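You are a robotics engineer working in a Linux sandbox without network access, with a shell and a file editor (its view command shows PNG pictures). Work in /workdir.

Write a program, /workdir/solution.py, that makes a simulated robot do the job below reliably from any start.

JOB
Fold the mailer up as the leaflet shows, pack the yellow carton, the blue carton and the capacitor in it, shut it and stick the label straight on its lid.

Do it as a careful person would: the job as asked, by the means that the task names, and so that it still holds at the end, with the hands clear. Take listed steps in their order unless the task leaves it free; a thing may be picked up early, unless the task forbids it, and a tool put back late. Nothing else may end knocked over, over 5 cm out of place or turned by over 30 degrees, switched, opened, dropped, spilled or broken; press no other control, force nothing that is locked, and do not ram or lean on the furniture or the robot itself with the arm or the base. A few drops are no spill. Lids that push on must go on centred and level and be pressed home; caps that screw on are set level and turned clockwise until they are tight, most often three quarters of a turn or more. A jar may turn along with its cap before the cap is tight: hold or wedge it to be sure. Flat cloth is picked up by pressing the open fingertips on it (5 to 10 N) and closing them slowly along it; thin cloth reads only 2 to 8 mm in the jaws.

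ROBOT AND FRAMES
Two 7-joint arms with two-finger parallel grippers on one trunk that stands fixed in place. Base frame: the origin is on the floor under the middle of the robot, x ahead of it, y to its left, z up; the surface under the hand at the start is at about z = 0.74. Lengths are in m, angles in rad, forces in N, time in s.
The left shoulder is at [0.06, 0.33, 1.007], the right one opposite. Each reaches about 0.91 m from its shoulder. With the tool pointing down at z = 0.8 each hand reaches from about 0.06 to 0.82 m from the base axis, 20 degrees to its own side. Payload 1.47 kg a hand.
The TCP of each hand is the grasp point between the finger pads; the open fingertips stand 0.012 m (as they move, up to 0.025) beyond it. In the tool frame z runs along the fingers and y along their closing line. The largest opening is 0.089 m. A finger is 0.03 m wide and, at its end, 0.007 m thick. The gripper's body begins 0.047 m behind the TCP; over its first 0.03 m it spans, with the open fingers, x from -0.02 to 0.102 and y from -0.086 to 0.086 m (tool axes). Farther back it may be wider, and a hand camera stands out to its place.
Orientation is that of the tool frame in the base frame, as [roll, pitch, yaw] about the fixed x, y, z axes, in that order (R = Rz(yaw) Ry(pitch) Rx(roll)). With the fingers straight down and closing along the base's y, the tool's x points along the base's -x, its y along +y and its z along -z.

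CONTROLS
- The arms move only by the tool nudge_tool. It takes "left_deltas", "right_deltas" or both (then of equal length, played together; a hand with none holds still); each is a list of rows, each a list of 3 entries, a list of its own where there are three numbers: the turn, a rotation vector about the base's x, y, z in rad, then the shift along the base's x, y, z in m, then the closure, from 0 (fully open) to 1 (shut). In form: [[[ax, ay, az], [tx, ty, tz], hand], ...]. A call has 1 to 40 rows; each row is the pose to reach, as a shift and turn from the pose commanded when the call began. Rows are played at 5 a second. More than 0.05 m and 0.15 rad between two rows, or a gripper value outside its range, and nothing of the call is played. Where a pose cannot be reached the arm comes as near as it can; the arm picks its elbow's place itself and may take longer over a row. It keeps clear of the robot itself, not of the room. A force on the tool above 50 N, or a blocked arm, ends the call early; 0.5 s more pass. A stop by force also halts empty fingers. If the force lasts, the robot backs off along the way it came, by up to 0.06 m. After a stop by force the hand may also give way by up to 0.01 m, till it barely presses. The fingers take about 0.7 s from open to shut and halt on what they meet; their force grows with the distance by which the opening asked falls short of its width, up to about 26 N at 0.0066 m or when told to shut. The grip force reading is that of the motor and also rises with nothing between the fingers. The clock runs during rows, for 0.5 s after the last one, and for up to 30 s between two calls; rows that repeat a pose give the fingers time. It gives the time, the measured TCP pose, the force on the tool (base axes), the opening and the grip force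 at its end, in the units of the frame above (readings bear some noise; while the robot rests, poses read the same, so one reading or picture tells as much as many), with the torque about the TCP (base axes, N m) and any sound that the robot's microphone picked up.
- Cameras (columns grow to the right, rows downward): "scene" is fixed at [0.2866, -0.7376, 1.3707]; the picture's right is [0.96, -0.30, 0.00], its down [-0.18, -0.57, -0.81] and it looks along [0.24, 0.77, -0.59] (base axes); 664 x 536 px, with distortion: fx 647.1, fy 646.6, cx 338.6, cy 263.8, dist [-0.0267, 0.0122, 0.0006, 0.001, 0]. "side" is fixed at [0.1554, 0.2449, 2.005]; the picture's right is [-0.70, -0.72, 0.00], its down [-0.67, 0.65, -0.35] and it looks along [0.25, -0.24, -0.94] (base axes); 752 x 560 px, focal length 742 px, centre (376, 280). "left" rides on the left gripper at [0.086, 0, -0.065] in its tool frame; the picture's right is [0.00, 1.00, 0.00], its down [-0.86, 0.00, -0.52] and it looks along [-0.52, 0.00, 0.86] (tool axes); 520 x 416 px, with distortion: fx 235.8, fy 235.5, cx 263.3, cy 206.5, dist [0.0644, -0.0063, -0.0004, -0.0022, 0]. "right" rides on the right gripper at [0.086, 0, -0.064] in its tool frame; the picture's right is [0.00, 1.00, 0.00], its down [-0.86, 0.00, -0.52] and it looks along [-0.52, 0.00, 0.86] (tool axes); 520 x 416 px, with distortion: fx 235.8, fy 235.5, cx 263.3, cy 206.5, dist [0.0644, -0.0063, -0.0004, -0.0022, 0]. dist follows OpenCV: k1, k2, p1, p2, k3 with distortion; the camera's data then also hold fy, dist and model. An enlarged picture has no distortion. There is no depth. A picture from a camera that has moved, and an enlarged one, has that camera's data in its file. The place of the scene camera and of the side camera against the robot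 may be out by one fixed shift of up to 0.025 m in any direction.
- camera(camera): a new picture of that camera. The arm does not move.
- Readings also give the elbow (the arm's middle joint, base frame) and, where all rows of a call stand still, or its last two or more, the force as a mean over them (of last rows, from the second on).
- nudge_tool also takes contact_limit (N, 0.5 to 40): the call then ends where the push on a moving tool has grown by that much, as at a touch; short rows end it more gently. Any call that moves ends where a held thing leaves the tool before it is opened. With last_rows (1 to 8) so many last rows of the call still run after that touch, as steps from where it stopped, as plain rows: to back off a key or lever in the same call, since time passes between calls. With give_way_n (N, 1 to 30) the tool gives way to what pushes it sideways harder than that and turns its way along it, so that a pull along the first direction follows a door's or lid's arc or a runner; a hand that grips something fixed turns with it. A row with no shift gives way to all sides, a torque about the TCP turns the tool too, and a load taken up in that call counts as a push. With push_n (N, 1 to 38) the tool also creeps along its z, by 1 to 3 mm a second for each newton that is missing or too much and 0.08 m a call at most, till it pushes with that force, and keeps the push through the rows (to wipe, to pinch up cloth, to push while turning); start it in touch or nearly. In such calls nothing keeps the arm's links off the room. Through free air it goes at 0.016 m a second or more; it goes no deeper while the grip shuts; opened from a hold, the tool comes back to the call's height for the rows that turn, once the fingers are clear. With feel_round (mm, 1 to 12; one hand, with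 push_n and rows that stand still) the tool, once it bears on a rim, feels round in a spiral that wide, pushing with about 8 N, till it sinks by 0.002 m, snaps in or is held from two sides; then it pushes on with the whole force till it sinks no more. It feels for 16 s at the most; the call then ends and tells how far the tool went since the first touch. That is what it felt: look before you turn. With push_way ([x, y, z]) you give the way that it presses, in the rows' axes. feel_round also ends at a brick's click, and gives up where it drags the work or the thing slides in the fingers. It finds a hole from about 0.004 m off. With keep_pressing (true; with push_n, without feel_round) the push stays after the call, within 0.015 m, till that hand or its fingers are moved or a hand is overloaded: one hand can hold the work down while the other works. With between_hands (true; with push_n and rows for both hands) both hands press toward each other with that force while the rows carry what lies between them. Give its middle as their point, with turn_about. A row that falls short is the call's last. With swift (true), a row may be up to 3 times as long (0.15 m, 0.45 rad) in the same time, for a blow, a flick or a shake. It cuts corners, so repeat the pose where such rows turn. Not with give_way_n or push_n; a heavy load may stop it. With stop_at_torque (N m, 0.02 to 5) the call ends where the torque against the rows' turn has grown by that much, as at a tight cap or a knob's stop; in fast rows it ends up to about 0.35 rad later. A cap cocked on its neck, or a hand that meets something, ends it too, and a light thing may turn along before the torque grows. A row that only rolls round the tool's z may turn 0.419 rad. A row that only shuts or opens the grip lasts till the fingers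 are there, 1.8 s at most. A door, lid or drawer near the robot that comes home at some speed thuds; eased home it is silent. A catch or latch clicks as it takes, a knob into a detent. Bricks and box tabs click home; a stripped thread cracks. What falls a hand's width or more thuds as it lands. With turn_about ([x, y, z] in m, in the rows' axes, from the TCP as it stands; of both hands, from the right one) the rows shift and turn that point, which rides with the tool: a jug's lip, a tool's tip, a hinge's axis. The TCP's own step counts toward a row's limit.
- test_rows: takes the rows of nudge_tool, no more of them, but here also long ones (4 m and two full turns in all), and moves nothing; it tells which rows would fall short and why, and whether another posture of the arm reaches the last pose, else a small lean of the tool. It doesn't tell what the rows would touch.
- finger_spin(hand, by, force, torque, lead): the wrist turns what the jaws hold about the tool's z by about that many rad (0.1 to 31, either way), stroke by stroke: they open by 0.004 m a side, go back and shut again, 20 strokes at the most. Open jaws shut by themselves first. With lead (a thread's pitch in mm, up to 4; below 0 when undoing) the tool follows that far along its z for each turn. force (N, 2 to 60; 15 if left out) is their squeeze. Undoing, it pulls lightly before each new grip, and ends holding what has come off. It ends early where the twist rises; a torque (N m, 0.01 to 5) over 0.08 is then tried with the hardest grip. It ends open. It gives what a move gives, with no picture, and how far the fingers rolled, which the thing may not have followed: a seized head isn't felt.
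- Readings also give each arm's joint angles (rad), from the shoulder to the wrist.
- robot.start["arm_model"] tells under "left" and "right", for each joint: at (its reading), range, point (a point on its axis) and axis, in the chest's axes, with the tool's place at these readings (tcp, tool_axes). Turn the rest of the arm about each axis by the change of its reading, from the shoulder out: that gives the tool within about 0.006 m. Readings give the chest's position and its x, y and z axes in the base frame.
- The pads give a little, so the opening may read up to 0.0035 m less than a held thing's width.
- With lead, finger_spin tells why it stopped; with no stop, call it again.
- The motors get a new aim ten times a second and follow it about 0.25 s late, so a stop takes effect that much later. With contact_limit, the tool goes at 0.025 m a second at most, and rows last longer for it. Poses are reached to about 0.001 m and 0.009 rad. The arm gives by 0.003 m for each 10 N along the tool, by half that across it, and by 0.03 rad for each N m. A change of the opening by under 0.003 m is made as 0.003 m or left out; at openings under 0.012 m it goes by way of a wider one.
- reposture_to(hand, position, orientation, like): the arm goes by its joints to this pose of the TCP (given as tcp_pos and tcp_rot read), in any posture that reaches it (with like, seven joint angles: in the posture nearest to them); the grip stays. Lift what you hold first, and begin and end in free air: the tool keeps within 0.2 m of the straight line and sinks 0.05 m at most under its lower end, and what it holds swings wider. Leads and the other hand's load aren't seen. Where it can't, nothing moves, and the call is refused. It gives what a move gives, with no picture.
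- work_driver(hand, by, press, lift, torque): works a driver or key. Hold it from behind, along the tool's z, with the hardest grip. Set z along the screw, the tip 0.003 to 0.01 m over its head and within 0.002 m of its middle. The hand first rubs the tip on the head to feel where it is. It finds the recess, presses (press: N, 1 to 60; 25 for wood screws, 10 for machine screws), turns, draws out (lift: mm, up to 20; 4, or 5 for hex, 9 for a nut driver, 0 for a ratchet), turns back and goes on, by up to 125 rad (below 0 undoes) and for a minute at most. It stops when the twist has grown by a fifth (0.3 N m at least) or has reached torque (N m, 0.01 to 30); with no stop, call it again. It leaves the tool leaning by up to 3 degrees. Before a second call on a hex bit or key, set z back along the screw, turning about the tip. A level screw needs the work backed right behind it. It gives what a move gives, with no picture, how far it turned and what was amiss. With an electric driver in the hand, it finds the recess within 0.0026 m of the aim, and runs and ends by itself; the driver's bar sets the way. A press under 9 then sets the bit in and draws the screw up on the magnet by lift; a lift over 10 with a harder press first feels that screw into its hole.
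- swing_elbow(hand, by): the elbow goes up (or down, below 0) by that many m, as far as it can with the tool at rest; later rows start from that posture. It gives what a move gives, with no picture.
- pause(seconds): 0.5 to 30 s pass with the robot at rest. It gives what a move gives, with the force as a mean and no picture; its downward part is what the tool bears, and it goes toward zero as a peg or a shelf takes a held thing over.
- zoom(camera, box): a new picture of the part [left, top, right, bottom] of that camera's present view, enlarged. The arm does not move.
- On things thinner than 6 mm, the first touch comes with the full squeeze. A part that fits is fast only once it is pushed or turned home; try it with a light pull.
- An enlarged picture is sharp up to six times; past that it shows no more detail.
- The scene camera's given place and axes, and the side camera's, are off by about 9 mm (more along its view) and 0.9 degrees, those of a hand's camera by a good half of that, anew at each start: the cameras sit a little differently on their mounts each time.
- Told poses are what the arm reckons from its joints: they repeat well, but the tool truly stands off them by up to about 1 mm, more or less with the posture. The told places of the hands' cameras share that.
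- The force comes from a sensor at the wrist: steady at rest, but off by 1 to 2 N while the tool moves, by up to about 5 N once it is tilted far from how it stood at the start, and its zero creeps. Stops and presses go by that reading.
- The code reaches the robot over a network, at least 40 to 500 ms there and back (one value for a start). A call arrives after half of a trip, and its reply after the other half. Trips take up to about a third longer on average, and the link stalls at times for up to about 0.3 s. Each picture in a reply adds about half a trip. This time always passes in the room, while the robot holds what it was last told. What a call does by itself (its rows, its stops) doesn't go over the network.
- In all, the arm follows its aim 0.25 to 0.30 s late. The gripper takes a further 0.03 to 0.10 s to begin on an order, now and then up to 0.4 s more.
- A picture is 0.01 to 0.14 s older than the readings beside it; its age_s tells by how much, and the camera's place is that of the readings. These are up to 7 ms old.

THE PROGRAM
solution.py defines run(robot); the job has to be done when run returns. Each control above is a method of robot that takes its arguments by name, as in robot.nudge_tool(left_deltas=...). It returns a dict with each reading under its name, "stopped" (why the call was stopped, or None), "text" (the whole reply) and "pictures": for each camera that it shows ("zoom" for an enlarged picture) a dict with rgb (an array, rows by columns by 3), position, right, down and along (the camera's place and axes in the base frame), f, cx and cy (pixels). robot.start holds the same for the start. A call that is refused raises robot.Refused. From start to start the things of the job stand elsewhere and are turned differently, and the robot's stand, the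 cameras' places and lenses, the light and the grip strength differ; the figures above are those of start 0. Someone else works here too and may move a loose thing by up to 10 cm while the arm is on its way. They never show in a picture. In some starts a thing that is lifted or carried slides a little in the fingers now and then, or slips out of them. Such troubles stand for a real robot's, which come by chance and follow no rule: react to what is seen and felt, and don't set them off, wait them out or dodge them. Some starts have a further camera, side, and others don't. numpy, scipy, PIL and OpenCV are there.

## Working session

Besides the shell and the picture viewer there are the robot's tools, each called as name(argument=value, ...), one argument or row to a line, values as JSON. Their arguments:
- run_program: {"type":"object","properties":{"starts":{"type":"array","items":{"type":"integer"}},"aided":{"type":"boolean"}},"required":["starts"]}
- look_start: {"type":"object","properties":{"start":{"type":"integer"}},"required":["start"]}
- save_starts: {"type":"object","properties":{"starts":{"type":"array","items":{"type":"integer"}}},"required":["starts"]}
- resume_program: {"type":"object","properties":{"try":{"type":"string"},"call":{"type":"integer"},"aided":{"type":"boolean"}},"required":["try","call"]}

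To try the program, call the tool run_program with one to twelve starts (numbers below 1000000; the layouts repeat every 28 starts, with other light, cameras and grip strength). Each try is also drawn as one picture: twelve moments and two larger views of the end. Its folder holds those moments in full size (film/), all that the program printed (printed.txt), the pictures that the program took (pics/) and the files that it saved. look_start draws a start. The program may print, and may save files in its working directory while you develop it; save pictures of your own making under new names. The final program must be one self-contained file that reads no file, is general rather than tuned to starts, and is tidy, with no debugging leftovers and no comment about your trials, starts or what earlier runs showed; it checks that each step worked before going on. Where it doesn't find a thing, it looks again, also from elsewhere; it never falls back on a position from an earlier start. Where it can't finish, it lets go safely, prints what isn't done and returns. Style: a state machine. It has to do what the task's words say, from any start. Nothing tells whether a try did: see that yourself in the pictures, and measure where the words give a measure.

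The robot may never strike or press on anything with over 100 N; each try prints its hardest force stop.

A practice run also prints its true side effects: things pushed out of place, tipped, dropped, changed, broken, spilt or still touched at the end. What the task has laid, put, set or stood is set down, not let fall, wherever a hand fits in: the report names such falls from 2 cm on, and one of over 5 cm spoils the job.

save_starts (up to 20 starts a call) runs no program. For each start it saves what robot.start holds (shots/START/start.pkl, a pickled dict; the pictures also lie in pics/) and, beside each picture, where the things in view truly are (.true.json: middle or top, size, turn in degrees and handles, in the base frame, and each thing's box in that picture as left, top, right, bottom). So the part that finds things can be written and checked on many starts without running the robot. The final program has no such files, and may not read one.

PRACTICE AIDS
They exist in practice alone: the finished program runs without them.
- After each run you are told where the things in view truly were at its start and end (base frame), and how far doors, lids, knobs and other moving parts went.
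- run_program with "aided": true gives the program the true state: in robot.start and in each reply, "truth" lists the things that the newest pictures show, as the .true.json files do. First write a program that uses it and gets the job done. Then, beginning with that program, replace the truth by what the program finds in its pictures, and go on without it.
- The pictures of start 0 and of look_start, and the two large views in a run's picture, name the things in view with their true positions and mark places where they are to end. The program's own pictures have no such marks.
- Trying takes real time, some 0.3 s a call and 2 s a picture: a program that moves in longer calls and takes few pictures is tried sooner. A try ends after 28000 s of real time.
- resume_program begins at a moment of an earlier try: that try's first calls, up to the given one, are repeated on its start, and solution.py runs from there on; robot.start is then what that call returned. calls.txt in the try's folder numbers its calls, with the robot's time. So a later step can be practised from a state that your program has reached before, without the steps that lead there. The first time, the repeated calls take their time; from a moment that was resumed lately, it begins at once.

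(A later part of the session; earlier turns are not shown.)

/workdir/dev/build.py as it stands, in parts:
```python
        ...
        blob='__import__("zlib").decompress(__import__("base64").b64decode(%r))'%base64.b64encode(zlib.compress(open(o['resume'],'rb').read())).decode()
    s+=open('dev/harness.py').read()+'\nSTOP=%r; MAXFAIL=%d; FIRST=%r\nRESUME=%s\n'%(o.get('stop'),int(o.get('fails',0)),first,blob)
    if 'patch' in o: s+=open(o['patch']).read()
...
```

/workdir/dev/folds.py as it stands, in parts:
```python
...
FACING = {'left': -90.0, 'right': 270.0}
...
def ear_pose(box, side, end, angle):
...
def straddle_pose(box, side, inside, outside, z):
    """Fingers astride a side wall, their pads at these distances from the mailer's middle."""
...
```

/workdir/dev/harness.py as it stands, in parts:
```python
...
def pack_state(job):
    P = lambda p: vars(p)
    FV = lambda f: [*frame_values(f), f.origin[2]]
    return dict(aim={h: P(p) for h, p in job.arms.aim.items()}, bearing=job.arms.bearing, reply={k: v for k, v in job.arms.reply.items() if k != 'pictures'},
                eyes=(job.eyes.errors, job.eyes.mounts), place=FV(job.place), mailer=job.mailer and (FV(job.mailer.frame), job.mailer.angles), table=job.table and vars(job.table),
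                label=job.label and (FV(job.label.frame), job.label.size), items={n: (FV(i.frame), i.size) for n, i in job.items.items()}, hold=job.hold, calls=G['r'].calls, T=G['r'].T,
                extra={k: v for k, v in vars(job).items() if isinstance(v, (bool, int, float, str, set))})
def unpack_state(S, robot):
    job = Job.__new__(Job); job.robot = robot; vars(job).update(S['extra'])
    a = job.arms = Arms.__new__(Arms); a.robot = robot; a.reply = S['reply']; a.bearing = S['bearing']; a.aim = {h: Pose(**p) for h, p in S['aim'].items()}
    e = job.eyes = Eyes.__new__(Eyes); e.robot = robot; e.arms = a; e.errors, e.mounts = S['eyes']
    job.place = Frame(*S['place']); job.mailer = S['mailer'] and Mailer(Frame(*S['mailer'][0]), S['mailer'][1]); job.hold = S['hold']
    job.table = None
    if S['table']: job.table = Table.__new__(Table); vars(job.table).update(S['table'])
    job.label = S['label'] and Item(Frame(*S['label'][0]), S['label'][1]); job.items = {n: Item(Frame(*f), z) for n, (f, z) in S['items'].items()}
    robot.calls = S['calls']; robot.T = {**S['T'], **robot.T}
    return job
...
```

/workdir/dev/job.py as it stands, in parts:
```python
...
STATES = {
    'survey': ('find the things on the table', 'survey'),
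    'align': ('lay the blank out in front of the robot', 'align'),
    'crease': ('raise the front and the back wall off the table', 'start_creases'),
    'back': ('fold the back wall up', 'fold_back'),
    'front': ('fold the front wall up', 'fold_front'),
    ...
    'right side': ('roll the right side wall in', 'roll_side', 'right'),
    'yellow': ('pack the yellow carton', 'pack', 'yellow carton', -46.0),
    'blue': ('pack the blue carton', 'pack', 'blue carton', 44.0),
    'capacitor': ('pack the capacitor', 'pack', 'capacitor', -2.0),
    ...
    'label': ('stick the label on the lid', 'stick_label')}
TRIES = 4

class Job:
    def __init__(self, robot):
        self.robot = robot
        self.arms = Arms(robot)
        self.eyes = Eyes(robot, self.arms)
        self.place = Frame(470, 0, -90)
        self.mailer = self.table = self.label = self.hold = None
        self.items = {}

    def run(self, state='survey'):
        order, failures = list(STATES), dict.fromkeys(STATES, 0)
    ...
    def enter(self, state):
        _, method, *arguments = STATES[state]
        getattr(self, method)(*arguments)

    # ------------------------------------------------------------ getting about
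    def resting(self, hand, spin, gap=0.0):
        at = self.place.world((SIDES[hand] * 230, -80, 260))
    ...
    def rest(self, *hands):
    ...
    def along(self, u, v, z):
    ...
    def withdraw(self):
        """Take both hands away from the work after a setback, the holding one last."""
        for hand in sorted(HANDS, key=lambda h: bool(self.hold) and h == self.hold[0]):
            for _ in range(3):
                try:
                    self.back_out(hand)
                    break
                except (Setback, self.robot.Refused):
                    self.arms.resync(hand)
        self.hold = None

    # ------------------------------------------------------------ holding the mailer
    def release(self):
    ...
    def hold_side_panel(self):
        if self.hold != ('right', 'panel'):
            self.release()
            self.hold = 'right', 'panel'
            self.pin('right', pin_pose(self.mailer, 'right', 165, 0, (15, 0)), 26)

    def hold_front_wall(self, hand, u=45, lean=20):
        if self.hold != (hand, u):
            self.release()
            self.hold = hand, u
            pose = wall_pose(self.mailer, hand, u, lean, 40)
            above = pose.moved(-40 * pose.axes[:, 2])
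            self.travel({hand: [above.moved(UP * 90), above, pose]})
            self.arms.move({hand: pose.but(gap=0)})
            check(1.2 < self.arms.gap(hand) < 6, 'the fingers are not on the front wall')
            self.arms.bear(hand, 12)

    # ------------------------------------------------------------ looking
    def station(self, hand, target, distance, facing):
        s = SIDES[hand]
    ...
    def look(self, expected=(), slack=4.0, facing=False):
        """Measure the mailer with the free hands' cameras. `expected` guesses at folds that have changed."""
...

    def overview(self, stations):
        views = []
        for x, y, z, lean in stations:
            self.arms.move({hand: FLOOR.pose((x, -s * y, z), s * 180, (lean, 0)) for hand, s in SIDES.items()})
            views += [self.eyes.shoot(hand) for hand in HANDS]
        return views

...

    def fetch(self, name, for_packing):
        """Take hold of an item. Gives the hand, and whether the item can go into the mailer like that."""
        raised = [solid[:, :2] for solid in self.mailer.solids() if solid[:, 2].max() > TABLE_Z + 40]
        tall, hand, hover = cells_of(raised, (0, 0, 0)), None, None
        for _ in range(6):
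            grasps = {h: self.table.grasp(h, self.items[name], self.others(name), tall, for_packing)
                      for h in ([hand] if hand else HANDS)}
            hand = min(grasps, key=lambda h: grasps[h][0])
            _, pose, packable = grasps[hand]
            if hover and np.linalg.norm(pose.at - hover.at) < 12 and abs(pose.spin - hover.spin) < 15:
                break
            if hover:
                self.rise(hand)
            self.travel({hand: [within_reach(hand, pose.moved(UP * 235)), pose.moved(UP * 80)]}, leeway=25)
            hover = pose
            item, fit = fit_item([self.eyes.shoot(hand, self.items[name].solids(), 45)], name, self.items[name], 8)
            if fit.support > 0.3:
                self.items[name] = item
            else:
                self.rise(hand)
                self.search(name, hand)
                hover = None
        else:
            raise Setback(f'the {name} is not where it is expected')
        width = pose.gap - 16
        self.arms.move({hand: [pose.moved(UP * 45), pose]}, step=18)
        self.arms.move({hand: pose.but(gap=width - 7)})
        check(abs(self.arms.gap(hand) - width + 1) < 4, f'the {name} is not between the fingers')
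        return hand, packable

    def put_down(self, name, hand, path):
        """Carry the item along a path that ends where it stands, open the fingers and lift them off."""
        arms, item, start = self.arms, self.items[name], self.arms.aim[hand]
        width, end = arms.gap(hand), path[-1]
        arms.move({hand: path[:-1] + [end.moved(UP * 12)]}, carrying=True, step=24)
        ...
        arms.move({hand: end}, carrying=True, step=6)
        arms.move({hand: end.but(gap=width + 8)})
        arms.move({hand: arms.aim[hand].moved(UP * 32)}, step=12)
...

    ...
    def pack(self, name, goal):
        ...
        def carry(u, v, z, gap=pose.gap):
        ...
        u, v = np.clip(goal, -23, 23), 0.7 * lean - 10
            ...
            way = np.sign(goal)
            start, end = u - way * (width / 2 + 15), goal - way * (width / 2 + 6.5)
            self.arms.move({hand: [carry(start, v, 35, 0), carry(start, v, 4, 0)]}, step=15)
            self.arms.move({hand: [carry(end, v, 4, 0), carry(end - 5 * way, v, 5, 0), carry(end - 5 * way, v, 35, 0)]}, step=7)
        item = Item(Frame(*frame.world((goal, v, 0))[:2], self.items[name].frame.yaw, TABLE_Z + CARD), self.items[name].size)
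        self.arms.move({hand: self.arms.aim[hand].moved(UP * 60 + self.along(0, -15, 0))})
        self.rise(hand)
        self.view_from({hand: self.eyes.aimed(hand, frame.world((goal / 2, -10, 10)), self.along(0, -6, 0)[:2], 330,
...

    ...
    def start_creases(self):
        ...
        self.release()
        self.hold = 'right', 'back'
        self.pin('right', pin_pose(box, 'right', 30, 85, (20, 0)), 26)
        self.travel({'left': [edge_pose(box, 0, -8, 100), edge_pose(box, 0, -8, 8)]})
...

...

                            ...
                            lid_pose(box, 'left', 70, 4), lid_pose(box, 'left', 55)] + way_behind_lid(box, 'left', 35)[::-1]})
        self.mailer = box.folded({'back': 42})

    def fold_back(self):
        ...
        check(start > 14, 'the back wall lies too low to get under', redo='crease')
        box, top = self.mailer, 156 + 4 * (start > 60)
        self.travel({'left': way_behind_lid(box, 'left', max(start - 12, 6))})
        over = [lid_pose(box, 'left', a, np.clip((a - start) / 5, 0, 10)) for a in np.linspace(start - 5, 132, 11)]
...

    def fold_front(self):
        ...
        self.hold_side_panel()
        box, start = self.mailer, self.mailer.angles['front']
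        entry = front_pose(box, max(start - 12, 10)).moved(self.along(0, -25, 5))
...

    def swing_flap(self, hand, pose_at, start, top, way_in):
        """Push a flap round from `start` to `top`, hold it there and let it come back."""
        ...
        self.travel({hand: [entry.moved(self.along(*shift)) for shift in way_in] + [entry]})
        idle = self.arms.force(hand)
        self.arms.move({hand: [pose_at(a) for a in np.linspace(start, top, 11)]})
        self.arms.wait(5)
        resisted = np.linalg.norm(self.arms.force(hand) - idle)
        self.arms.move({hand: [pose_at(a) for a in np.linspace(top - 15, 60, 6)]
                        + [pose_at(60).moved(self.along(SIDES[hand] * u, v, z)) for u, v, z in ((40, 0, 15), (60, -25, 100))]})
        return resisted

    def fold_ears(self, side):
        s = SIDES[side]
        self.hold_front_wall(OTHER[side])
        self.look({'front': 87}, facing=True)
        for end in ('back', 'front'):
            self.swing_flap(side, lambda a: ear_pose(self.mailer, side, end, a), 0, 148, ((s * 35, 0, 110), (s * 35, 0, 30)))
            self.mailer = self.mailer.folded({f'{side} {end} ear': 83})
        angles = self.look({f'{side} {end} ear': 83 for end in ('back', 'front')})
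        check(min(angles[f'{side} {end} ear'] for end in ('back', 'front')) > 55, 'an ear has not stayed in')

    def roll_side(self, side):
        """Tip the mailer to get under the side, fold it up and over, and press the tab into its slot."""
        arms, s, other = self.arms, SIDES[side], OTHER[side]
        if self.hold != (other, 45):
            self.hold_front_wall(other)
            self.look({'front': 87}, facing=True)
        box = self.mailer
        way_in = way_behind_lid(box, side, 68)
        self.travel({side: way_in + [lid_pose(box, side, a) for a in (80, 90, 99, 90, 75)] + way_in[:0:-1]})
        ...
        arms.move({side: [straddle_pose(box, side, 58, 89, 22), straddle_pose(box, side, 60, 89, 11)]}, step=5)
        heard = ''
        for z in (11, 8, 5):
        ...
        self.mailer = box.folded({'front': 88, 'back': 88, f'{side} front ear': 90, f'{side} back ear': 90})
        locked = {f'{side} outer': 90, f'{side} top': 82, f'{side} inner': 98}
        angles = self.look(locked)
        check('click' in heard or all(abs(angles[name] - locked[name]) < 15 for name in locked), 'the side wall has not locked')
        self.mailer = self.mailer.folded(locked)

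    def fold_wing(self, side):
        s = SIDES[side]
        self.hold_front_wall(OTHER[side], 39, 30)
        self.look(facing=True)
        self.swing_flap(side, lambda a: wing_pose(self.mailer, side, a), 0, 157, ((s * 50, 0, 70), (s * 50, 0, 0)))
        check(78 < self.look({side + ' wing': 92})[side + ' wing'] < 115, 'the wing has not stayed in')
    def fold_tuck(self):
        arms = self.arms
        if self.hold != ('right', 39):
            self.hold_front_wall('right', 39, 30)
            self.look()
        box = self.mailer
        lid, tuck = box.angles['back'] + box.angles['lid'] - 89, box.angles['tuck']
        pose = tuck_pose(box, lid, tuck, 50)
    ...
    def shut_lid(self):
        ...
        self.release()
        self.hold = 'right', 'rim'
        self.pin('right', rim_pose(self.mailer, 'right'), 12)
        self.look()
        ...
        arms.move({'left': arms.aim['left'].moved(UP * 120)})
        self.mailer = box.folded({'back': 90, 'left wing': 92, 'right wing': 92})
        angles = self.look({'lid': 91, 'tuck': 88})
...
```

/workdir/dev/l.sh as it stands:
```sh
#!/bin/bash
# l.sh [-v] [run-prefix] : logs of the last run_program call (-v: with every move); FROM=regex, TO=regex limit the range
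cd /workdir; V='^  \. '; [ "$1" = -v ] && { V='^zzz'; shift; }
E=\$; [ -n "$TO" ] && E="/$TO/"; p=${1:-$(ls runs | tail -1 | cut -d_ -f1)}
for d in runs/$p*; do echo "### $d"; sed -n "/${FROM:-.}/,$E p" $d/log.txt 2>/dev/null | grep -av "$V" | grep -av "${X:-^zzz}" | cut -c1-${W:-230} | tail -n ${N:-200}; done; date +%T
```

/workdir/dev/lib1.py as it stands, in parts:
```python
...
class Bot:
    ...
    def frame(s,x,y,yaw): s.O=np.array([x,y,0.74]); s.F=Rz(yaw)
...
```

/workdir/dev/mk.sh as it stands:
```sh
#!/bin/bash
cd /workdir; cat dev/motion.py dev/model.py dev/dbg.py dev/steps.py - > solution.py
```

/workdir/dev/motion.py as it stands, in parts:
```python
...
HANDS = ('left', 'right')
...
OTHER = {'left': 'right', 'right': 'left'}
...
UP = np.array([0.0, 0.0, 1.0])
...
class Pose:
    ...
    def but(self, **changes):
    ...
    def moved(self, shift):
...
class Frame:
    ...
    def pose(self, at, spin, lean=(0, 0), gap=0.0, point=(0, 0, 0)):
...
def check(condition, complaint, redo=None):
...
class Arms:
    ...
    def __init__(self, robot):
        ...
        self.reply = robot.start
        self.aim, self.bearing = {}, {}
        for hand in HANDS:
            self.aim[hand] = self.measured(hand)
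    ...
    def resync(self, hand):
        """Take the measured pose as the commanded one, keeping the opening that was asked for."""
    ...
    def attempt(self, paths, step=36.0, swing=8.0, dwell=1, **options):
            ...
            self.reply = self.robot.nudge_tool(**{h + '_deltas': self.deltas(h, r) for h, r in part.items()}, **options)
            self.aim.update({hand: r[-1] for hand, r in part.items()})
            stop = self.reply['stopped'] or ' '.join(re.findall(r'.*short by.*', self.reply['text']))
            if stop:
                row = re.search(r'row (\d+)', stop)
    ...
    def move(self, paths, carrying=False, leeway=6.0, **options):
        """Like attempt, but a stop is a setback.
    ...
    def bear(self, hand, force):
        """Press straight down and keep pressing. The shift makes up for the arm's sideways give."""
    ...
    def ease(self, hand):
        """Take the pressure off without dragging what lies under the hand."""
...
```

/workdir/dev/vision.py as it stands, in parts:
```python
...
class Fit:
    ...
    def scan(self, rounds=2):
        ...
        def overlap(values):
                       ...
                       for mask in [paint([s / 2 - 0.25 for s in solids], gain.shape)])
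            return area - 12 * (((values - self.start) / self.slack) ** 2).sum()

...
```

```bash
cd /workdir; dev/l.sh -v
```

```text
### runs/054_start0
== align call 33 t52 real0 place [464,-20,-94] edge 332.00
  . 34 t58 drag l [-181.6,20,5.6] [0.2,-0.1,-0.3] g0.0 r [182.2,-20.6,5.7] [0.6,0.1,0.2] g0.0 | 
  . 35 t63 drag l [-274,-3.2,3.2] [3.9,-0.2,9.7] g0.0 r [89,-1.6,3] [3.9,-1.1,9.2] g0.0 | M [-71.7,9.4,3.1] 
  . 36 t65 drag l [-277.4,-6.3,29] [0.2,-0.1,0.1] g0.0 r [87.9,-1.7,32.8] [0.1,0.2,0.2] g0.0 | M [-72.6,9.2,3.1] 
  . 37 t66 drag l [-277.5,-6.9,153.5] [0.7,-0.3,-0.2] g0.0 r [88.8,-1.7,152.3] [0.4,-0.1,0.1] g0.0 | M [-72.6,9.2,3.1] 
  . 38 t69 view_from l [-135.9,-12.8,251.2] [0.3,0.1,0] g0.0 r [135.9,-13,251.5] [0.3,0.2,-0.1] g0.0 | M [22.1,8.2,-4] 
  look 40 lr sup 0.96 err [0.7,-0.9,-0.1] moved [23.2,5.7,-4.1]
  . 41 t74 drag l [-182,19.4,6.2] [0,-0.2,-0.2] g0.0 r [182.1,-20,6.2] [0.2,-0.1,-0.3] g0.0 | 
  . 42 t77 drag l [-203.3,3.3,3] [3.3,1.6,8.9] g0.0 r [161.6,-14.1,2.8] [3.7,-1.2,8.1] g0.0 | M [-17.5,-1.9,2.1] 
  . 43 t78 drag l [-205.8,-1.1,28.8] [0.5,0.1,0] g0.0 r [160.9,-15.2,30.7] [0.2,-0.4,-0.3] g0.0 | M [-18.5,-1.6,3.1] 
  . 44 t80 drag l [-205.7,0.1,153.6] [0.3,0.1,0.1] g0.0 r [160,-14.1,153.6] [0.5,-0,-0.3] g0.0 | M [-18.5,-1.6,3.1] 
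  . 45 t83 view_from l [-135.9,-12.6,251.7] [0.6,-0.1,-0.5] g0.0 r [135.8,-12.2,252.2] [0.5,0,0] g0.0 | M [4.6,4.4,-1] 
  look 47 lr sup 0.97 err [0.2,-1.3,-0.5] moved [4.9,3,-1.5]
== crease call 47 t83 real35
  . 48 t90 pin r [29.7,85.6,5.4] [0.1,-0.1,0.3] g0.0 | 
  . 49 t94 bear r [29.2,85.2,0.9] [-0.5,-2.3,25.7] g0.0 | 
  . 50 t98 start_creases l [-39.9,-118.6,8.5] [0.3,-0.2,0.1] g88.8 r [29.3,85.3,0.9] [-0.4,-2.7,26.4] g0.0 | 
  . 51 t100 start_creases l [-39.4,-109,0.5] [-0.7,-6.4,3.1] g89.2 r [29.3,85.3,0.9] [-0.4,-2.2,26.1] g0.0 | 
  . 52 t101 start_creases l [-39.4,-108.9,0.4] [-0.3,-8.4,3.7] g89.2 r [29.3,85.3,0.9] [-0.5,-2,26] g0.0 | 
  . 53 t105 start_creases l [-40.4,-62,111.9] [-1.4,-4.8,2.7] g88.8 r [29.8,86.1,0.9] [-0.9,-0.3,25.2] g0.0 | B=41 F=7 Rout=3 Lout=2 M [-0.7,15.3,-0.5] 
  . 54 t110 start_creases l [-40.1,-92.5,9.3] [0.7,-0,0.1] g88.8 r [29.9,86.3,0.8] [-0.8,-0.3,25.2] g0.0 | F=1 B=16 M [-0.6,4.3,-0.5] 
  . 55 t112 ease r [29.6,86.5,1.8] [1.2,-0.3,3.6] g0.0 | M [-0.6,4.3,-0.5] 
  . 56 t114 start_creases r [50,-5.3,5.9] [1.7,-0,6.7] g0.0 | F=11 Rfe=3 Rbe=3 M [-1.6,4.2,-1.5] 
  . 57 t118 bear r [49.8,-4.9,2.7] [-0.7,1.2,25.7] g0.0 | F=18 Rout=1 M [-1.8,5.2,-1.5] 
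  . 58 t121 start_creases l [-40,-113.7,107.5] [0.6,0.1,-0.4] g88.8 r [49.9,-4.9,2.7] [-1,1.8,25] g0.0 | F=26 M [-1.8,5.2,-1.5] 
  . 59 t124 view_from l [-134.3,-16.4,251.2] [0.7,-0.1,-0.2] g0.0 r [49.9,-5,2.7] [-0.8,1.6,25.2] g0.0 | M [-1.8,5.2,-1.5] 
  look 60 l sup 0.97 err [-0.2,-1.5,0.1] F=25/26 B=16/16 moved [-1.8,3.7,-1.4]
  . 61 t132 start_creases l [-71,225.5,25.4] [-1.3,0.5,2.5] g0.0 r [52,-7.5,2.7] [-1.3,1.6,25.1] g0.0 | 
  . 62 t138 start_creases l [-160.2,196,186.9] [1,0,-1] g0.0 r [52.2,-7.5,2.7] [-0.8,1.6,25.3] g0.0 | B=38 M [1.2,1.6,-0.1] 
== back call 62 t138 real91
  . 63 t139 ease r [53,-8.6,5.1] [0.8,0.1,-0.1] g0.0 | 
  . 64 t140 back_out r [67.6,-14.8,47.4] [0.7,-0.2,0.1] g0.0 | 
  . 65 t143 rise r [68,-14.9,240.6] [0.7,0.1,0] g0.0 | 
  . 66 t145 rest r [230.3,-75.5,260.3] [0.2,0.7,0.2] g0.0 | Lout=0 
  . 67 t148 pin r [164.6,0.1,4.9] [0.2,0.3,0.3] g0.0 | 
  . 68 t152 bear r [164.4,-0.1,1] [-1.9,1.2,25.7] g0.0 | 
  . 69 t156 view_from l [-60.3,-13.4,279.4] [0.7,-0.2,-0.3] g0.0 r [164.5,-0.1,1] [-1.9,1.1,25.8] g0.0 | 
  look 70 l sup 0.93 err [-0.3,-1.5,-0.2] B=39/38 moved [1,-0.9,-0.3]
  . 71 t162 fold_back l [-69.9,208.7,79.1] [0.9,-0.1,-0.7] g0.0 r [163.5,1.5,1] [-0.3,0.9,26.8] g0.0 | 
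  . 72 t167 fold_back l [-54.9,15.4,33.1] [-1,4.5,14.3] g0.0 r [163.6,1.5,1] [-0.2,1.1,26.2] g0.0 | Lbe=-7 Rbe=-7 B=141 
  . 74 t180 fold_back l [-159.8,107,252.6] [0.8,0,-1] g0.0 r [163.6,1.4,1] [-0.3,0.7,26.5] g0.0 | Rbe=-10 B=86 
  . 75 t187 view_from l [-99.1,-38.3,259] [0.2,-0.3,-0.7] g0.0 r [163.6,1.4,1] [-0.5,0.6,26.4] g0.0 | 
  look 76 l sup 0.96 err [-0.1,-0.8,-0.3] B=85/86 Lbe=-8/-25 Rbe=3/-10 moved [0.3,-0.3,-0.1]
== front call 76 t187 real143
  . 77 t194 fold_front l [30.1,-120.2,13.3] [0.2,-0.3,-0.1] g0.0 r [163.3,1.9,1] [-0.3,0.4,26.8] g0.0 | 
  . 78 t197 fold_front l [31.2,-17.5,31.2] [-0.4,-4.9,5.8] g0.0 r [163.3,2.2,1] [-0.4,1.4,25.6] g0.0 | F=138 Rfe=-3 Lfe=-3 M [-0.2,2.8,-0.7] 
  . 80 t207 fold_front l [29.5,-82.3,140.7] [0.5,-0.2,-0.1] g0.0 r [163.3,2.2,1] [0.2,1,26.1] g0.0 | Rfe=-1 F=82 M [-0.3,3.8,-0.7] 
  . 81 t210 rest l [-229.4,-99.1,260.2] [0,-0.2,0.5] g0.0 r [163.3,2.2,1] [-0.1,1.2,26] g0.0 | M [-0.2,2.8,-0.7] 
  . 82 t212 ease r [163.2,2.1,7.4] [0.2,-0.2,-0.3] g0.0 | M [1,2,-0.7] 
  . 83 t213 back_out r [174.8,2,50.7] [0.7,-0,-0.1] g0.0 | M [1,2,-0.7] 
  . 84 t215 rise r [175.4,2.2,240.1] [0.3,0,-0.2] g0.0 | Lfe=-1 M [1,2,-0.7] 
  . 85 t217 rest r [230.3,-72.5,259.9] [0.3,-0.2,0.3] g0.0 | M [1,2,-0.7] 
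  . 86 t221 view_from l [-99,-38,258.7] [0.5,-0.2,-0.1] g0.0 r [104.2,-27,259.1] [0.3,0.2,0.2] g0.0 | Lbe=-10 M [1,2,-0.7] 
  look 88 lr sup 0.99 err [0,-0.9,-0.4] F=82/82 moved [1,1,-1.1]
== right ears call 88 t221 real180
== end call 88 t221 real180
13:50:57
```

```bash
cd /workdir; dev/build.py resume=runs/054_start0/state_right_ears_88.pkl
```

```text
1727 lines
```

resume_program(
  try="runs/054_start0",
  call=88,
  aided=true,
)

```text
start 0: the program ran to its end; ended at 511 s after 115 calls; force stops 0; side effects: none; picture: runs/055_start0/film.png
truly, at the start (base frame, m): mailer middle [0.451, -0.114, 0.741], turned -101.0 degrees; yellow carton middle [0.436, 0.207, 0.749], turned 130.0 degrees; mailer inside top [0.455, -0.114, 0.743], turned -101.0 degrees; blue carton middle [0.682, 0.219, 0.748], turned -104.0 degrees; capacitor middle [0.576, 0.058, 0.749], turned -76.0 degrees; label middle [0.56, -0.348, 0.816], turned -121.0 degrees; mailer left inner wall middle [0.485, 0.063, 0.741], turned to -0.0 degrees (shut 90.0, open 0.0); mailer left wall top middle [0.479, 0.032, 0.741], turned to -0.0 degrees (shut 90.0, open 0.0); mailer left front ear middle [0.393, 0.005, 0.741], turned to -0.0 degrees (shut 90.0, open 0.0); mailer left outer wall middle [0.473, 0.0, 0.741], turned to -0.0 degrees (shut 90.0, open 0.0); mailer right outer wall middle [0.429, -0.227, 0.741], turned to -0.0 degrees (shut 90.0, open 0.0); mailer right wall top middle [0.423, -0.259, 0.741], turned to -0.0 degrees (shut 90.0, open 0.0); mailer right front ear middle [0.353, -0.201, 0.741], turned to -0.0 degrees (shut 90.0, open 0.0); mailer right inner wall middle [0.416, -0.291, 0.741], turned to -0.0 degrees (shut 90.0, open 0.0); mailer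 right back ear middle [0.509, -0.232, 0.741], turned to 0.0 degrees (shut 90.0, open 0.0); mailer left back ear middle [0.549, -0.026, 0.741], turned to 0.0 degrees (shut 90.0, open 0.0)
truly, at the end (base frame, m): mailer middle [0.47, -0.028, 0.741], turned -99.0 degrees; yellow carton middle [0.472, 0.025, 0.752], turned -9.0 degrees; mailer inside top [0.474, -0.028, 0.743], turned -99.0 degrees; blue carton middle [0.624, 0.216, 0.748], turned -104.0 degrees; capacitor middle [0.603, 0.147, 0.749], turned -77.0 degrees; label middle [0.56, -0.348, 0.816], turned -121.0 degrees; mailer left lid wing middle [0.537, 0.059, 0.851], turned to 0.8 degrees (shut 90.0, open 0.0); mailer tuck flap middle [0.523, -0.036, 0.926], turned to 0.5 degrees (shut 90.0, open 0.0); mailer left back ear middle [0.512, 0.049, 0.77], turned to 89.5 degrees (shut 90.0, open 0.0); mailer left outer wall middle [0.483, 0.057, 0.771], turned to 89.7 degrees (shut 90.0, open 0.0); mailer left wall top middle [0.483, 0.054, 0.801], turned to 76.0 degrees (shut 90.0, open 0.0); mailer left inner wall middle [0.482, 0.05, 0.773], turned to 103.1 degrees (shut 90.0, open 0.0); mailer left front ear middle [0.453, 0.059, 0.77], turned to 89.5 degrees (shut 90.0, open 0.0); mailer right lid wing middle [0.508, -0.131, 0.851], turned to 1.1 degrees (shut 90.0, open 0.0); mailer lid middle [0.523, -0.036, 0.85], turned to 1.0 degrees (shut 90.0, open 0.0); mailer right wall top middle [0.457, -0.109, 0.801], turned to 77.8 degrees (shut 90.0, open 0.0)
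truly, parts that move: mailer left inner wall turns from 90 (shut) to 0 (open) degrees: -0 at the start, -0 to 109.1 on the way, 103.1 at the end; mailer left wall top turns from 90 (shut) to 0 (open) degrees: -0 at the start, -0.1 to 95 on the way, 76 at the end; mailer left front ear turns from 90 (shut) to 0 (open) degrees: -0 at the start, -3.1 to 151.5 on the way, 89.5 at the end; mailer left outer wall turns from 90 (shut) to 0 (open) degrees: -0 at the start, -0 to 90.4 on the way, 89.7 at the end; mailer right outer wall turns from 90 (shut) to 0 (open) degrees: -0 at the start, -0 to 90.4 on the way, 89.6 at the end; mailer right wall top turns from 90 (shut) to 0 (open) degrees: -0 at the start, -1.1 to 99.1 on the way, 77.8 at the end; mailer right front ear turns from 90 (shut) to 0 (open) degrees: -0 at the start, -3.1 to 153.8 on the way, 89.4 at the end; mailer right inner wall turns from 90 (shut) to 0 (open) degrees: -0 at the start, -0 to 109.3 on the way, 101.4 at the end
blue: stopped in row 8 (left hand): the held thing left the tool; the commanded pose is now the measured one
```

```bash
cd /workdir; X=' rise \| rest \| back_out \|view_from' dev/l.sh -v
```

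```text
### runs/055_start0
== right ears call 88 t222 real0
  . 89 t226 hold_front_wall l [-45.7,-52.4,35.2] [0.3,-0.2,-0.2] g39.6 | F=80 B=86 Lbe=-12 M [0.5,4.1,-0.6] 
  . 90 t228 hold_front_wall l [-45.4,-52.3,36] [1,-0.2,-0.2] g2.8 | F=87 
  . 91 t230 bear l [-45.1,-52.6,34.7] [1.3,-0.4,11.6] g2.8 | 
  look 93 r sup 0.98 err [-0.5,-1.3,-0.3] F=83/88 moved [-0.4,-1.3,0.1]
  . 94 t241 swing_flap l [-45,-51.2,34.6] [1.4,-0.6,11.3] g2.8 r [110.2,85.3,8] [-0.2,-0.4,0.3] g0.0 | Rbe=-12 M [-0.6,2.1,0.3] 
  . 95 t244 swing_flap l [-45,-51.1,34.5] [1.4,-0.2,10.8] g2.8 r [62,21.5,16.2] [0.7,-0.7,0.5] g0.0 | Rbe=141 B=82 M [-0.6,2.1,0.3] 
  . 97 t253 swing_flap l [-45.1,-50.9,34.4] [0.2,-1.5,12.6] g2.8 r [173.7,1.5,115] [0.5,0.2,0.1] g0.0 | B=79 M [-0.6,2.1,0.3] 
  . 98 t257 swing_flap l [-45.2,-51,34.3] [0.9,-0.5,10.9] g2.8 r [105.2,-84,8.2] [0.7,-0.4,0] g0.0 | Rbe=81 M [-0.6,2.1,0.3] 
  . 99 t260 swing_flap l [-45.5,-50.9,34.4] [1.2,-0.2,12.5] g2.8 r [62.4,-20.7,16.8] [1,0.6,-0.4] g0.0 | Rfe=154 M [-0.8,3.1,0.3] 
  . 101 t269 swing_flap l [-45.6,-51,34.3] [0.1,-0.1,12.4] g3.2 r [171.6,-56.4,114.9] [0.5,0.3,0.2] g0.0 | Rfe=89 M [-0.6,2.1,0.3] 
  look 103 r sup 0.98 err [-0.4,-0.7,-0.3] Rfe=60/89 Rbe=76/81 moved [-1,1.4,-0]
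== left ears call 103 t274 real75
  . 104 t276 ease l [-43.3,-52.8,34.9] [-0.1,-0,0.2] g2.8 | 
  . 109 t287 hold_front_wall r [44.7,-53.4,34.9] [0.3,0.3,0.1] g40.4 | 
  . 110 t288 hold_front_wall r [44.8,-53.2,35.1] [0.4,-0,0.5] g2.8 | F=87 M [2.5,0,-0.7] 
  . 111 t291 bear r [44.7,-53.4,33.9] [-1.4,0.1,11.3] g2.8 | 
  look 113 l sup 0.98 err [0.2,-2.8,-0.7] F=82/88 Rfe=60/89 moved [1.7,-2.9,-0.4]
  . 114 t301 swing_flap l [-111.6,85.8,4.2] [-2.3,0.5,-0.8] g0.0 r [45,-49.9,33.9] [2.4,-1.1,11.9] g3.2 | Lbe=-8 M [2.7,3.2,-0.3] 
  . 115 t304 swing_flap l [-61.8,24.1,19.4] [-0.9,-0.8,-0.2] g0.0 r [45,-50.3,33.9] [2.5,-0,11.4] g2.8 | Lbe=141 M [1.7,3.1,-0.3] 
  . 117 t312 swing_flap l [-174.3,3.2,117.9] [0.6,-0.1,-1] g0.0 r [44.9,-50.2,33.9] [0.7,-0.2,10.9] g2.8 | B=77 M [1.7,3.1,-0.3] 
  . 118 t317 swing_flap l [-105.6,-84.1,8.3] [0.2,0.1,-0.3] g0.0 r [44.9,-50.4,33.8] [2.1,-1.1,14.5] g2.8 | Lbe=82 M [1.9,2.1,-0.3] 
  . 119 t321 swing_flap l [-62.7,-20.1,17.8] [0.2,0.8,-0.6] g0.0 r [44.9,-50.1,33.8] [0.5,-0.9,10.7] g2.8 | Lfe=152 M [1.7,3.1,-0.3] 
  . 121 t330 swing_flap l [-172.5,-56.1,115.6] [0.2,-0.1,-0.4] g0.0 r [44.9,-50.3,33.8] [0.7,-0.6,11] g2.8 | Lfe=88 M [1.9,2.1,-0.3] 
  look 123 l sup 0.99 err [0.7,-0.2,-0.4] Lfe=55/88 Lbe=80/82 Rfe=60/89 moved [2.6,1.8,0.3]
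== left side call 123 t335 real160
  . 125 t346 roll_side l [-115.3,118.3,163] [1.1,0.3,-0.6] g0.0 r [41.8,-52.6,33.4] [1.9,-0.8,12.2] g3.2 | B=87 
  . 126 t347 ease r [41.1,-52.4,35.3] [0.3,0,0.6] g2.8 | M [-1.7,0.1,-0.6] 
  . 127 t350 roll_side l [-240.4,-0.2,9.3] [0.6,-0,-0.6] g0.0 r [45.9,-51.4,41.4] [-0.6,-0.2,0.3] g2.8 | Rout=7 
  . 128 t352 roll_side l [-201.8,-0.2,10.1] [-0.8,0.3,-0.5] g0.0 | Lout=2 
  . 129 t354 roll_side r [40.4,-51.6,36.2] [1.5,-0.5,0.4] g2.8 | Lin=7 Ltop=8 Lout=12 Rout=1 B=85 M [-1.9,1.1,-0.6] 
  . 130 t356 bear r [40.2,-52.1,33.6] [-0.7,-0.5,11.4] g2.8 | M [-1.9,1.1,-0.6] 
  . 131 t360 roll_side l [-40.7,1,82.4] [-0.6,0.3,1.1] g0.0 r [40.5,-52.2,33.5] [-1,0.7,10.2] g2.8 | Lin=11 Ltop=60 Lout=90 Lbe=90 M [-1.9,1.1,-0.6] 
  . 132 t362 roll_side l [-69.6,1,74.6] [-0.1,-0.2,1.3] g64.4 r [40.5,-52.3,33.5] [0.3,0.1,12.2] g2.8 | Lin=9 Ltop=71 M [-1.9,1.1,-0.6] 
  . 133 t364 roll_side l [-69.3,0.7,29.5] [-1.3,0.7,2.9] g39.2 r [40.6,-52.3,33.5] [0.1,0,12.7] g2.8 | Ltop=93 Lin=44 Lbe=95 M [-1.9,1.1,-0.6] 
  . 134 t366 roll_side l [-74.8,0.4,11.2] [0.9,-0.2,0.9] g29.2 r [40.6,-52.4,33.4] [0.3,0,12.4] g3.2 | Lin=64 Ltop=95 Lbe=90 M [-1.9,1.1,-0.6] 
  . 135 t368 roll_side l [-83.9,1,11.4] [-2.5,-1,3.3] g9.6 r [41,-52,33.3] [0.1,0.3,11.6] g2.8 | Lin=109 Ltop=71 
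  . 136 t370 roll_side l [-83.9,1,11.4] [-4.8,-2.8,9.7] g9.6 r [41,-52,33] [1.1,-0.2,12.1] g2.8 | 
  . 137 t371 roll_side l [-83.7,1,11.3] [-6.7,-5.2,16.6] g9.6 r [41.1,-51.9,32.9] [1.3,-0.2,11.8] g2.8 | 
  . 138 t373 roll_side l [-82.9,0.8,7.1] [-0.3,0.1,-0] g25.2 r [41.1,-51.8,32.8] [1.6,-0.6,11.9] g2.8 | Lin=105 Ltop=74 
  . 139 t375 roll_side l [-121.8,-29.5,168] [-0.2,-0.3,0.1] g25.2 r [41,-51.7,32.8] [2.2,-1.1,13.4] g2.8 | 
  . 141 t378 ease r [40,-52.3,34.6] [0.4,-0.2,0.1] g2.8 | M [-1.9,1.1,-0.6] 
  look 148 lr sup 0.99 err [0.4,-1,-0.1] Rfe=60/89 Lout=89/90 Ltop=86/75 Lin=98/104 moved [-1.4,0.1,-0.7]
== right side call 148 t389 real240
  . 149 t394 hold_front_wall l [-45.5,-51.8,34.8] [0.4,-0.1,-0.3] g40.0 | 
  . 150 t396 hold_front_wall l [-45.4,-51.8,34.3] [0.4,0.2,0.1] g2.8 | 
  . 151 t398 bear l [-45.2,-51.6,34] [0.7,0.2,11.9] g2.8 | M [-0.6,2,0.1] 
  look 153 r sup 0.98 err [0.8,-2.9,0.7] F=140/87 Rfe=60/89 moved [0.2,-0.9,0.8]
  . 154 t411 roll_side l [-46.2,-50,33.9] [-0.9,-0.9,12.8] g2.8 r [115.6,118.1,163.9] [0.5,0.3,0.3] g0.0 | B=91 M [-0.8,2.9,-0.7] 
  . 155 t412 ease l [-46.1,-50.2,34.3] [0.3,0,0.1] g2.8 | M [-0.7,1.9,-0.7] 
  . 156 t415 roll_side l [-51.5,-51,39.2] [0.4,-0,0] g2.8 r [240.6,-0,10.3] [0.5,0.1,0.6] g0.0 | M [-1.6,1.8,-0.7] 
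  . 157 t416 roll_side r [202.9,0.9,10.3] [1.2,0.4,0.7] g0.0 | M [-2.6,1.6,-0.7] 
  . 158 t418 roll_side l [-46.9,-50.3,34.4] [-1.8,0.3,-0.1] g2.8 | Rin=7 Rtop=8 Rout=10 M [-1.6,1.8,0.3] 
  . 159 t420 bear l [-46.3,-50.2,33.9] [-1.4,0.2,11.7] g2.8 | M [-0.8,2.9,-0.7] 
  . 160 t424 roll_side l [-46.6,-50.4,34] [-1.2,-0.5,11.2] g2.8 r [41.2,0.4,82.3] [1.6,0.1,1.5] g0.0 | Rin=13 Rtop=57 Rout=90 M [-0.7,1.9,-0.7] 
  . 161 t426 roll_side l [-46.6,-50.4,34] [-1.4,0.1,11] g2.8 r [69.8,-0.2,76] [0.7,0.3,1.7] g64.8 | Rin=10 Rtop=68 M [-0.7,1.9,-0.7] 
  . 162 t428 roll_side l [-46.4,-50.4,34] [-1.2,0,11.1] g2.8 r [68.8,0.2,30.7] [-0.7,0.4,2.5] g38.4 | Rtop=99 Rin=38 Rbe=90 M [-0.7,1.9,-0.7] 
  . 163 t430 roll_side l [-46.4,-50.4,33.9] [-2.2,-1.5,13.5] g2.8 r [74.1,0.2,12.8] [-1.6,1.5,2.9] g29.2 | Rin=61 M [-0.7,1.9,-0.7] 
  . 164 t432 roll_side l [-45.7,-50.3,33.7] [-0.2,-0.4,12.2] g2.8 r [82.2,0.7,13.4] [-1.4,0.1,6.7] g9.6 | Rin=109 Rtop=71 M [-0.7,1.9,-0.7] 
  . 165 t433 roll_side l [-45.7,-50.3,33.6] [0.1,-0.4,12.4] g3.2 r [82.2,0.7,13.4] [-0.6,-0.7,10.8] g9.6 | M [-0.7,1.9,-0.7] 
  . 166 t435 roll_side l [-45.7,-50.3,33.5] [0.1,-0.1,12.1] g3.2 r [82.2,0.9,13.3] [1.6,-2,16.9] g9.6 | M [-0.8,2.9,-0.7] 
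  . 167 t436 roll_side l [-45.7,-50.3,33.5] [-0,-0.5,12.4] g3.2 r [83.4,0.3,8.2] [0.7,0.4,0.3] g25.2 | Rin=102 Rtop=77 M [-0.7,1.9,-0.7] 
  . 168 t438 roll_side l [-45.7,-50.2,33.6] [-0.4,-0.8,12.6] g2.8 r [122.7,-29.6,168.3] [0.5,-0,0.7] g25.2 | B=88 M [0.3,2.1,-0.7] 
  . 170 t441 ease l [-45.3,-50,34] [0.2,0.1,0.4] g2.8 | M [0.3,2.1,-0.7] 
  look 177 lr sup 1.00 err [-0.2,-1.1,-0.2] Rout=89/90 Rtop=92/78 Rin=95/101 moved [0.1,1,-0.9]
== yellow call 177 t452 real355
  look 180 lr sup 1.00 err [0.1,-1.1,-0.2] moved [0.3,-0.1,-0]
  . 181 t462 fetch l [-230.2,-127.5,87.6] [-0.7,-0,0.8] g52.0 | 
  item 182 yell sup 0.89 err [0.8,0.4,-0.2]
  . 183 t464 fetch l [-230.7,-128.1,7.2] [-0.8,-0.2,0.2] g52.0 | 
  . 184 t466 fetch l [-230.1,-128.5,7.4] [-0.6,0,0.4] g36.0 | 
  . 186 t477 put_down l [-24.9,-4,23.5] [-0.5,0.2,-0.7] g36.0 | 
  . 187 t478 put_down l [-24.3,-4.8,11.1] [-0.3,0.1,-0.5] g36.0 | 
  . 188 t479 put_down l [-24.2,-4.6,10.8] [-0.3,0.1,-0.1] g44.0 | 
  . 189 t481 put_down l [-24.2,-4.2,43] [-0.1,0.3,0.1] g44.0 | 
  . 190 t483 pack l [8.3,-4.1,11.6] [-0.3,0.1,0] g0.0 | 
  . 191 t486 pack l [-17.8,-4.2,42.6] [-0.3,-0.2,0] g0.0 | 
  . 192 t487 pack l [-18.1,-19.6,102.6] [-0.4,0,-0.2] g0.0 | 
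  item 195 yell sup 0.67 err [0.4,-1.2,0.1]
== blue call 195 t495 real409
  look 198 lr sup 1.00 err [-0.1,-1.2,-0.2] moved [-0.2,-0,0.1]
  . 199 t505 fetch l [-277.9,170.9,87.9] [-0.2,0.1,0.5] g56.4 | 
  item 200 blue sup 0.76 err [0.6,-1.2,-0.5]
  . 201 t507 fetch l [-277.9,169.9,7.5] [-0.2,-0,0.4] g56.4 | 
  . 202 t509 fetch l [-277.7,170.2,8] [-0.4,-0.2,-0.2] g40.0 | 
  * 203 t511 put_down l [-250.7,47.7,34.8] [-0.3,0.1,0.4] g33.6 | stopped in row 8 (left hand): the held thing left the tool
!! blue: stopped in row 8 (left hand): the held thing left the tool; the commanded pose is now the measured one
== end call 203 t511 real429
14:01:46
```

```bash
cd /workdir; python3 - <<'E'
s=open('dev/motion.py').read()
s=s.replace('''        self.aim, self.bearing = {}, {}
''','''        self.aim, self.bearing, self.clicks = {}, {}, 0
''').replace('''            self.aim.update({hand: r[-1] for hand, r in part.items()})
''','''            self.aim.update({hand: r[-1] for hand, r in part.items()})
            self.clicks += self.reply['text'].count('click')
''')
open('dev/motion.py','w').write(s)
s=open('dev/harness.py').read()
s=s.replace("a.bearing = S['bearing'];","a.bearing = S['bearing']; a.clicks = 0;").replace("job.robot = robot;","job.robot = robot; job.working = (); job.unsure = False;").replace("(bool, int, float, str, set)","(bool, int, float, str, set, list)")
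open('dev/harness.py','w').write(s)
s=open('dev/vision.py').read()
s=s.replace("return area - 12 * (((values","return area - 30 * (((values")
open('dev/vision.py','w').write(s)
s=open('dev/job.py').read()
s=s.replace("TRIES = 4","TRIES = 6")
s=s.replace("""        self.items = {}

""","""        self.items, self.working, self.unsure = {}, (), False

""",1)
s=s.replace('''        _, method, *arguments = STATES[state]
''','''        _, method, *arguments = STATES[state]
        if self.unsure and state != 'survey':
            self.look({name: self.mailer.angles[name] for name in self.working})
        self.working, self.unsure = (), False
''')
s=s.replace('''                    self.arms.resync(hand)
        self.hold = None
''','''                    self.arms.resync(hand)
        self.hold, self.unsure = None, True
''')
s=s.replace('''            self.arms.bear(hand, 12)
''','''            self.arms.bear(hand, 12)
            self.assume({'front': 87})
            self.look(facing=True)
''')
s=s.replace('''    def overview(self''','''    def assume(self, angles):
        self.mailer = self.mailer.folded(angles)

    def overview(self''')
s=s.replace('''        self.hold_front_wall(OTHER[side])
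        self.look({'front': 87}, facing=True)
        for end in ('back', 'front'):
            self.swing_flap(side, lambda a: ear_pose(self.mailer, side, end, a), 0, 148, ((s * 35, 0, 110), (s * 35, 0, 30)))
            self.mailer = self.mailer.folded({f'{side} {end} ear': 83})
        angles = self.look({f'{side} {end} ear': 83 for end in ('back', 'front')})
        check(min(angles[f'{side} {end} ear'] for end in ('back', 'front')) > 55, 'an ear has not stayed in')
''','''        self.hold_front_wall(OTHER[side])
        folded = {f'{side} {end} ear': 85 for end in ('back', 'front')}
        self.working = list(folded)
        for end in ('back', 'front'):
            self.swing_flap(side, lambda a: ear_pose(self.mailer, side, end, a), 0, 148, ((s * 35, 0, 110), (s * 35, 0, 30)))
        angles = self.look(folded)
        check(min(angles[name] for name in folded) > 42, 'an ear has not stayed in')
        self.assume(folded)
''')
s=s.replace('''        if self.hold != (other, 45):
            self.hold_front_wall(other)
            self.look({'front': 87}, facing=True)
        box = self.mailer
''','''        locked = {f'{side} outer': 90, f'{side} top': 82, f'{side} inner': 98}
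        self.hold_front_wall(other)
        box, self.working, clicks = self.mailer, list(locked), arms.clicks
''')
a=s.index("        heard = ''"); b=s.index("    def fold_wing")
s=s[:a]+'''        arms.move({side: [straddle_pose(box, side, 82.6, 82.6, z) for z in (11, 11, 11, 11, 8)]}, step=3, dwell=2)
        arms.move({side: straddle_pose(box, side, 70, 95, 9)}, dwell=2)
        arms.move({side: straddle_pose(box, side, 70, 95, 76)})
        for force in (14, 26):
            if arms.clicks == clicks:
                arms.move({side: [straddle_pose(box, side, 81, 81, z) for z in (76, 76, 76, 67)]})
                arms.bear(side, force)
                arms.ease(side)
        arms.move({side: [straddle_pose(box, side, 81, 81, 95), straddle_pose(box, side, 120, 120, 160).moved(self.along(0, -30, 0))]})
        self.rest(side)
        self.release()
        self.assume({'front': 88, 'back': 88, f'{side} front ear': 90, f'{side} back ear': 90})
        angles = self.look(locked)
        check(arms.clicks > clicks and angles[f'{side} outer'] > 80, 'the side wall has not locked')
        self.assume(locked)

'''+s[b:]
s=s.replace('''        self.hold_front_wall(OTHER[side], 39, 30)
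        self.look(facing=True)
''','''        self.hold_front_wall(OTHER[side], 39, 30)
        self.working = [side + ' wing']
''').replace('''        if self.hold != ('right', 39):
            self.hold_front_wall('right', 39, 30)
            self.look()
        box = self.mailer
''','''        self.hold_front_wall('right', 39, 30)
        box, self.working = self.mailer, ['tuck']
''')
s=s.replace("        self.mailer = box.folded({'back': 42})","        self.assume({'back': 42})").replace("self.mailer = box.folded({'back': 90, 'left wing': 92, 'right wing': 92})","self.assume({'back': 90, 'left wing': 92, 'right wing': 92})")
s=s.replace('''        self.hold = 'right', 'back'
''','''        self.hold, self.working = ('right', 'back'), ['front', 'back']
''').replace('''        box, top = self.mailer, 156 + 4 * (start > 60)
''','''        box, top, self.working = self.mailer, 156 + 4 * (start > 60), ['back']
''').replace("box, start = self.mailer, self.mailer.angles['front']","box, start, self.working = self.mailer, self.mailer.angles['front'], ['front']").replace('''        self.hold = 'right', 'rim'
''','''        self.hold, self.working = ('right', 'rim'), ['lid', 'tuck']
''')
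s=s.replace('''        idle = self.arms.force(hand)
        self.arms.move({hand: [pose_at''','''        self.arms.move({hand: [pose_at''').replace("        resisted = np.linalg.norm(self.arms.force(hand) - idle)\n","").replace("        return resisted\n","")
# packing
s=s.replace("'yellow carton', -46.0","'yellow carton', -47.5").replace("'blue carton', 44.0","'blue carton', 45.0")
s=s.replace('''        self.release()
        self.look()
        hand, packable = self.fetch(name, True)
''','''        self.release()
        hand, packable = self.fetch(name, True, shallow=abs(goal) < 23)
''').replace("def fetch(self, name, for_packing):","def fetch(self, name, for_packing, shallow=False):").replace("        width = pose.gap - 16\n","        width, pose = pose.gap - 16, pose.moved(UP * 2.5 * shallow)\n")
s=s.replace("end.but(gap=width + 8)","end.but(gap=width + 6)")
s=s.replace('''            start, end = u - way * (width / 2 + 15), goal - way * (width / 2 + 6.5)
            self.arms.move({hand: [carry(start, v, 35, 0), carry(start, v, 4, 0)]}, step=15)
            self.arms.move({hand: [carry(end, v, 4, 0), carry(end - 5 * way, v, 5, 0), carry(end - 5 * way, v, 35, 0)]}, step=7)
''','''            start, end = u - way * (width / 2 + 15), goal - way * (width / 2 + 6.5)
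            push = [frame.pose((a, v - 2, z), FACING[hand], (0, -6 - max(v, 0))) for a, z in
                    ((start, 45), (start, 14), (end, 14), (end - 5 * way, 15), (end - 5 * way, 45))]
            self.arms.move({hand: push[:2]}, step=15)
            self.arms.move({hand: push[2:]}, step=8)
''')
open('dev/job.py','w').write(s)
E
cat > /tmp/p.py <<'E'
_u=unpack_state
def unpack_state(S,r):
    j=_u(S,r); j.assume({f'{s} {e} ear':85 for s in HANDS for e in ('front','back')}); j.assume({'front':87}); return j
E
dev/build.py resume=runs/055_start0/state_left_side_123.pkl patch=/tmp/p.py fails=1
```

```text
1737 lines
```

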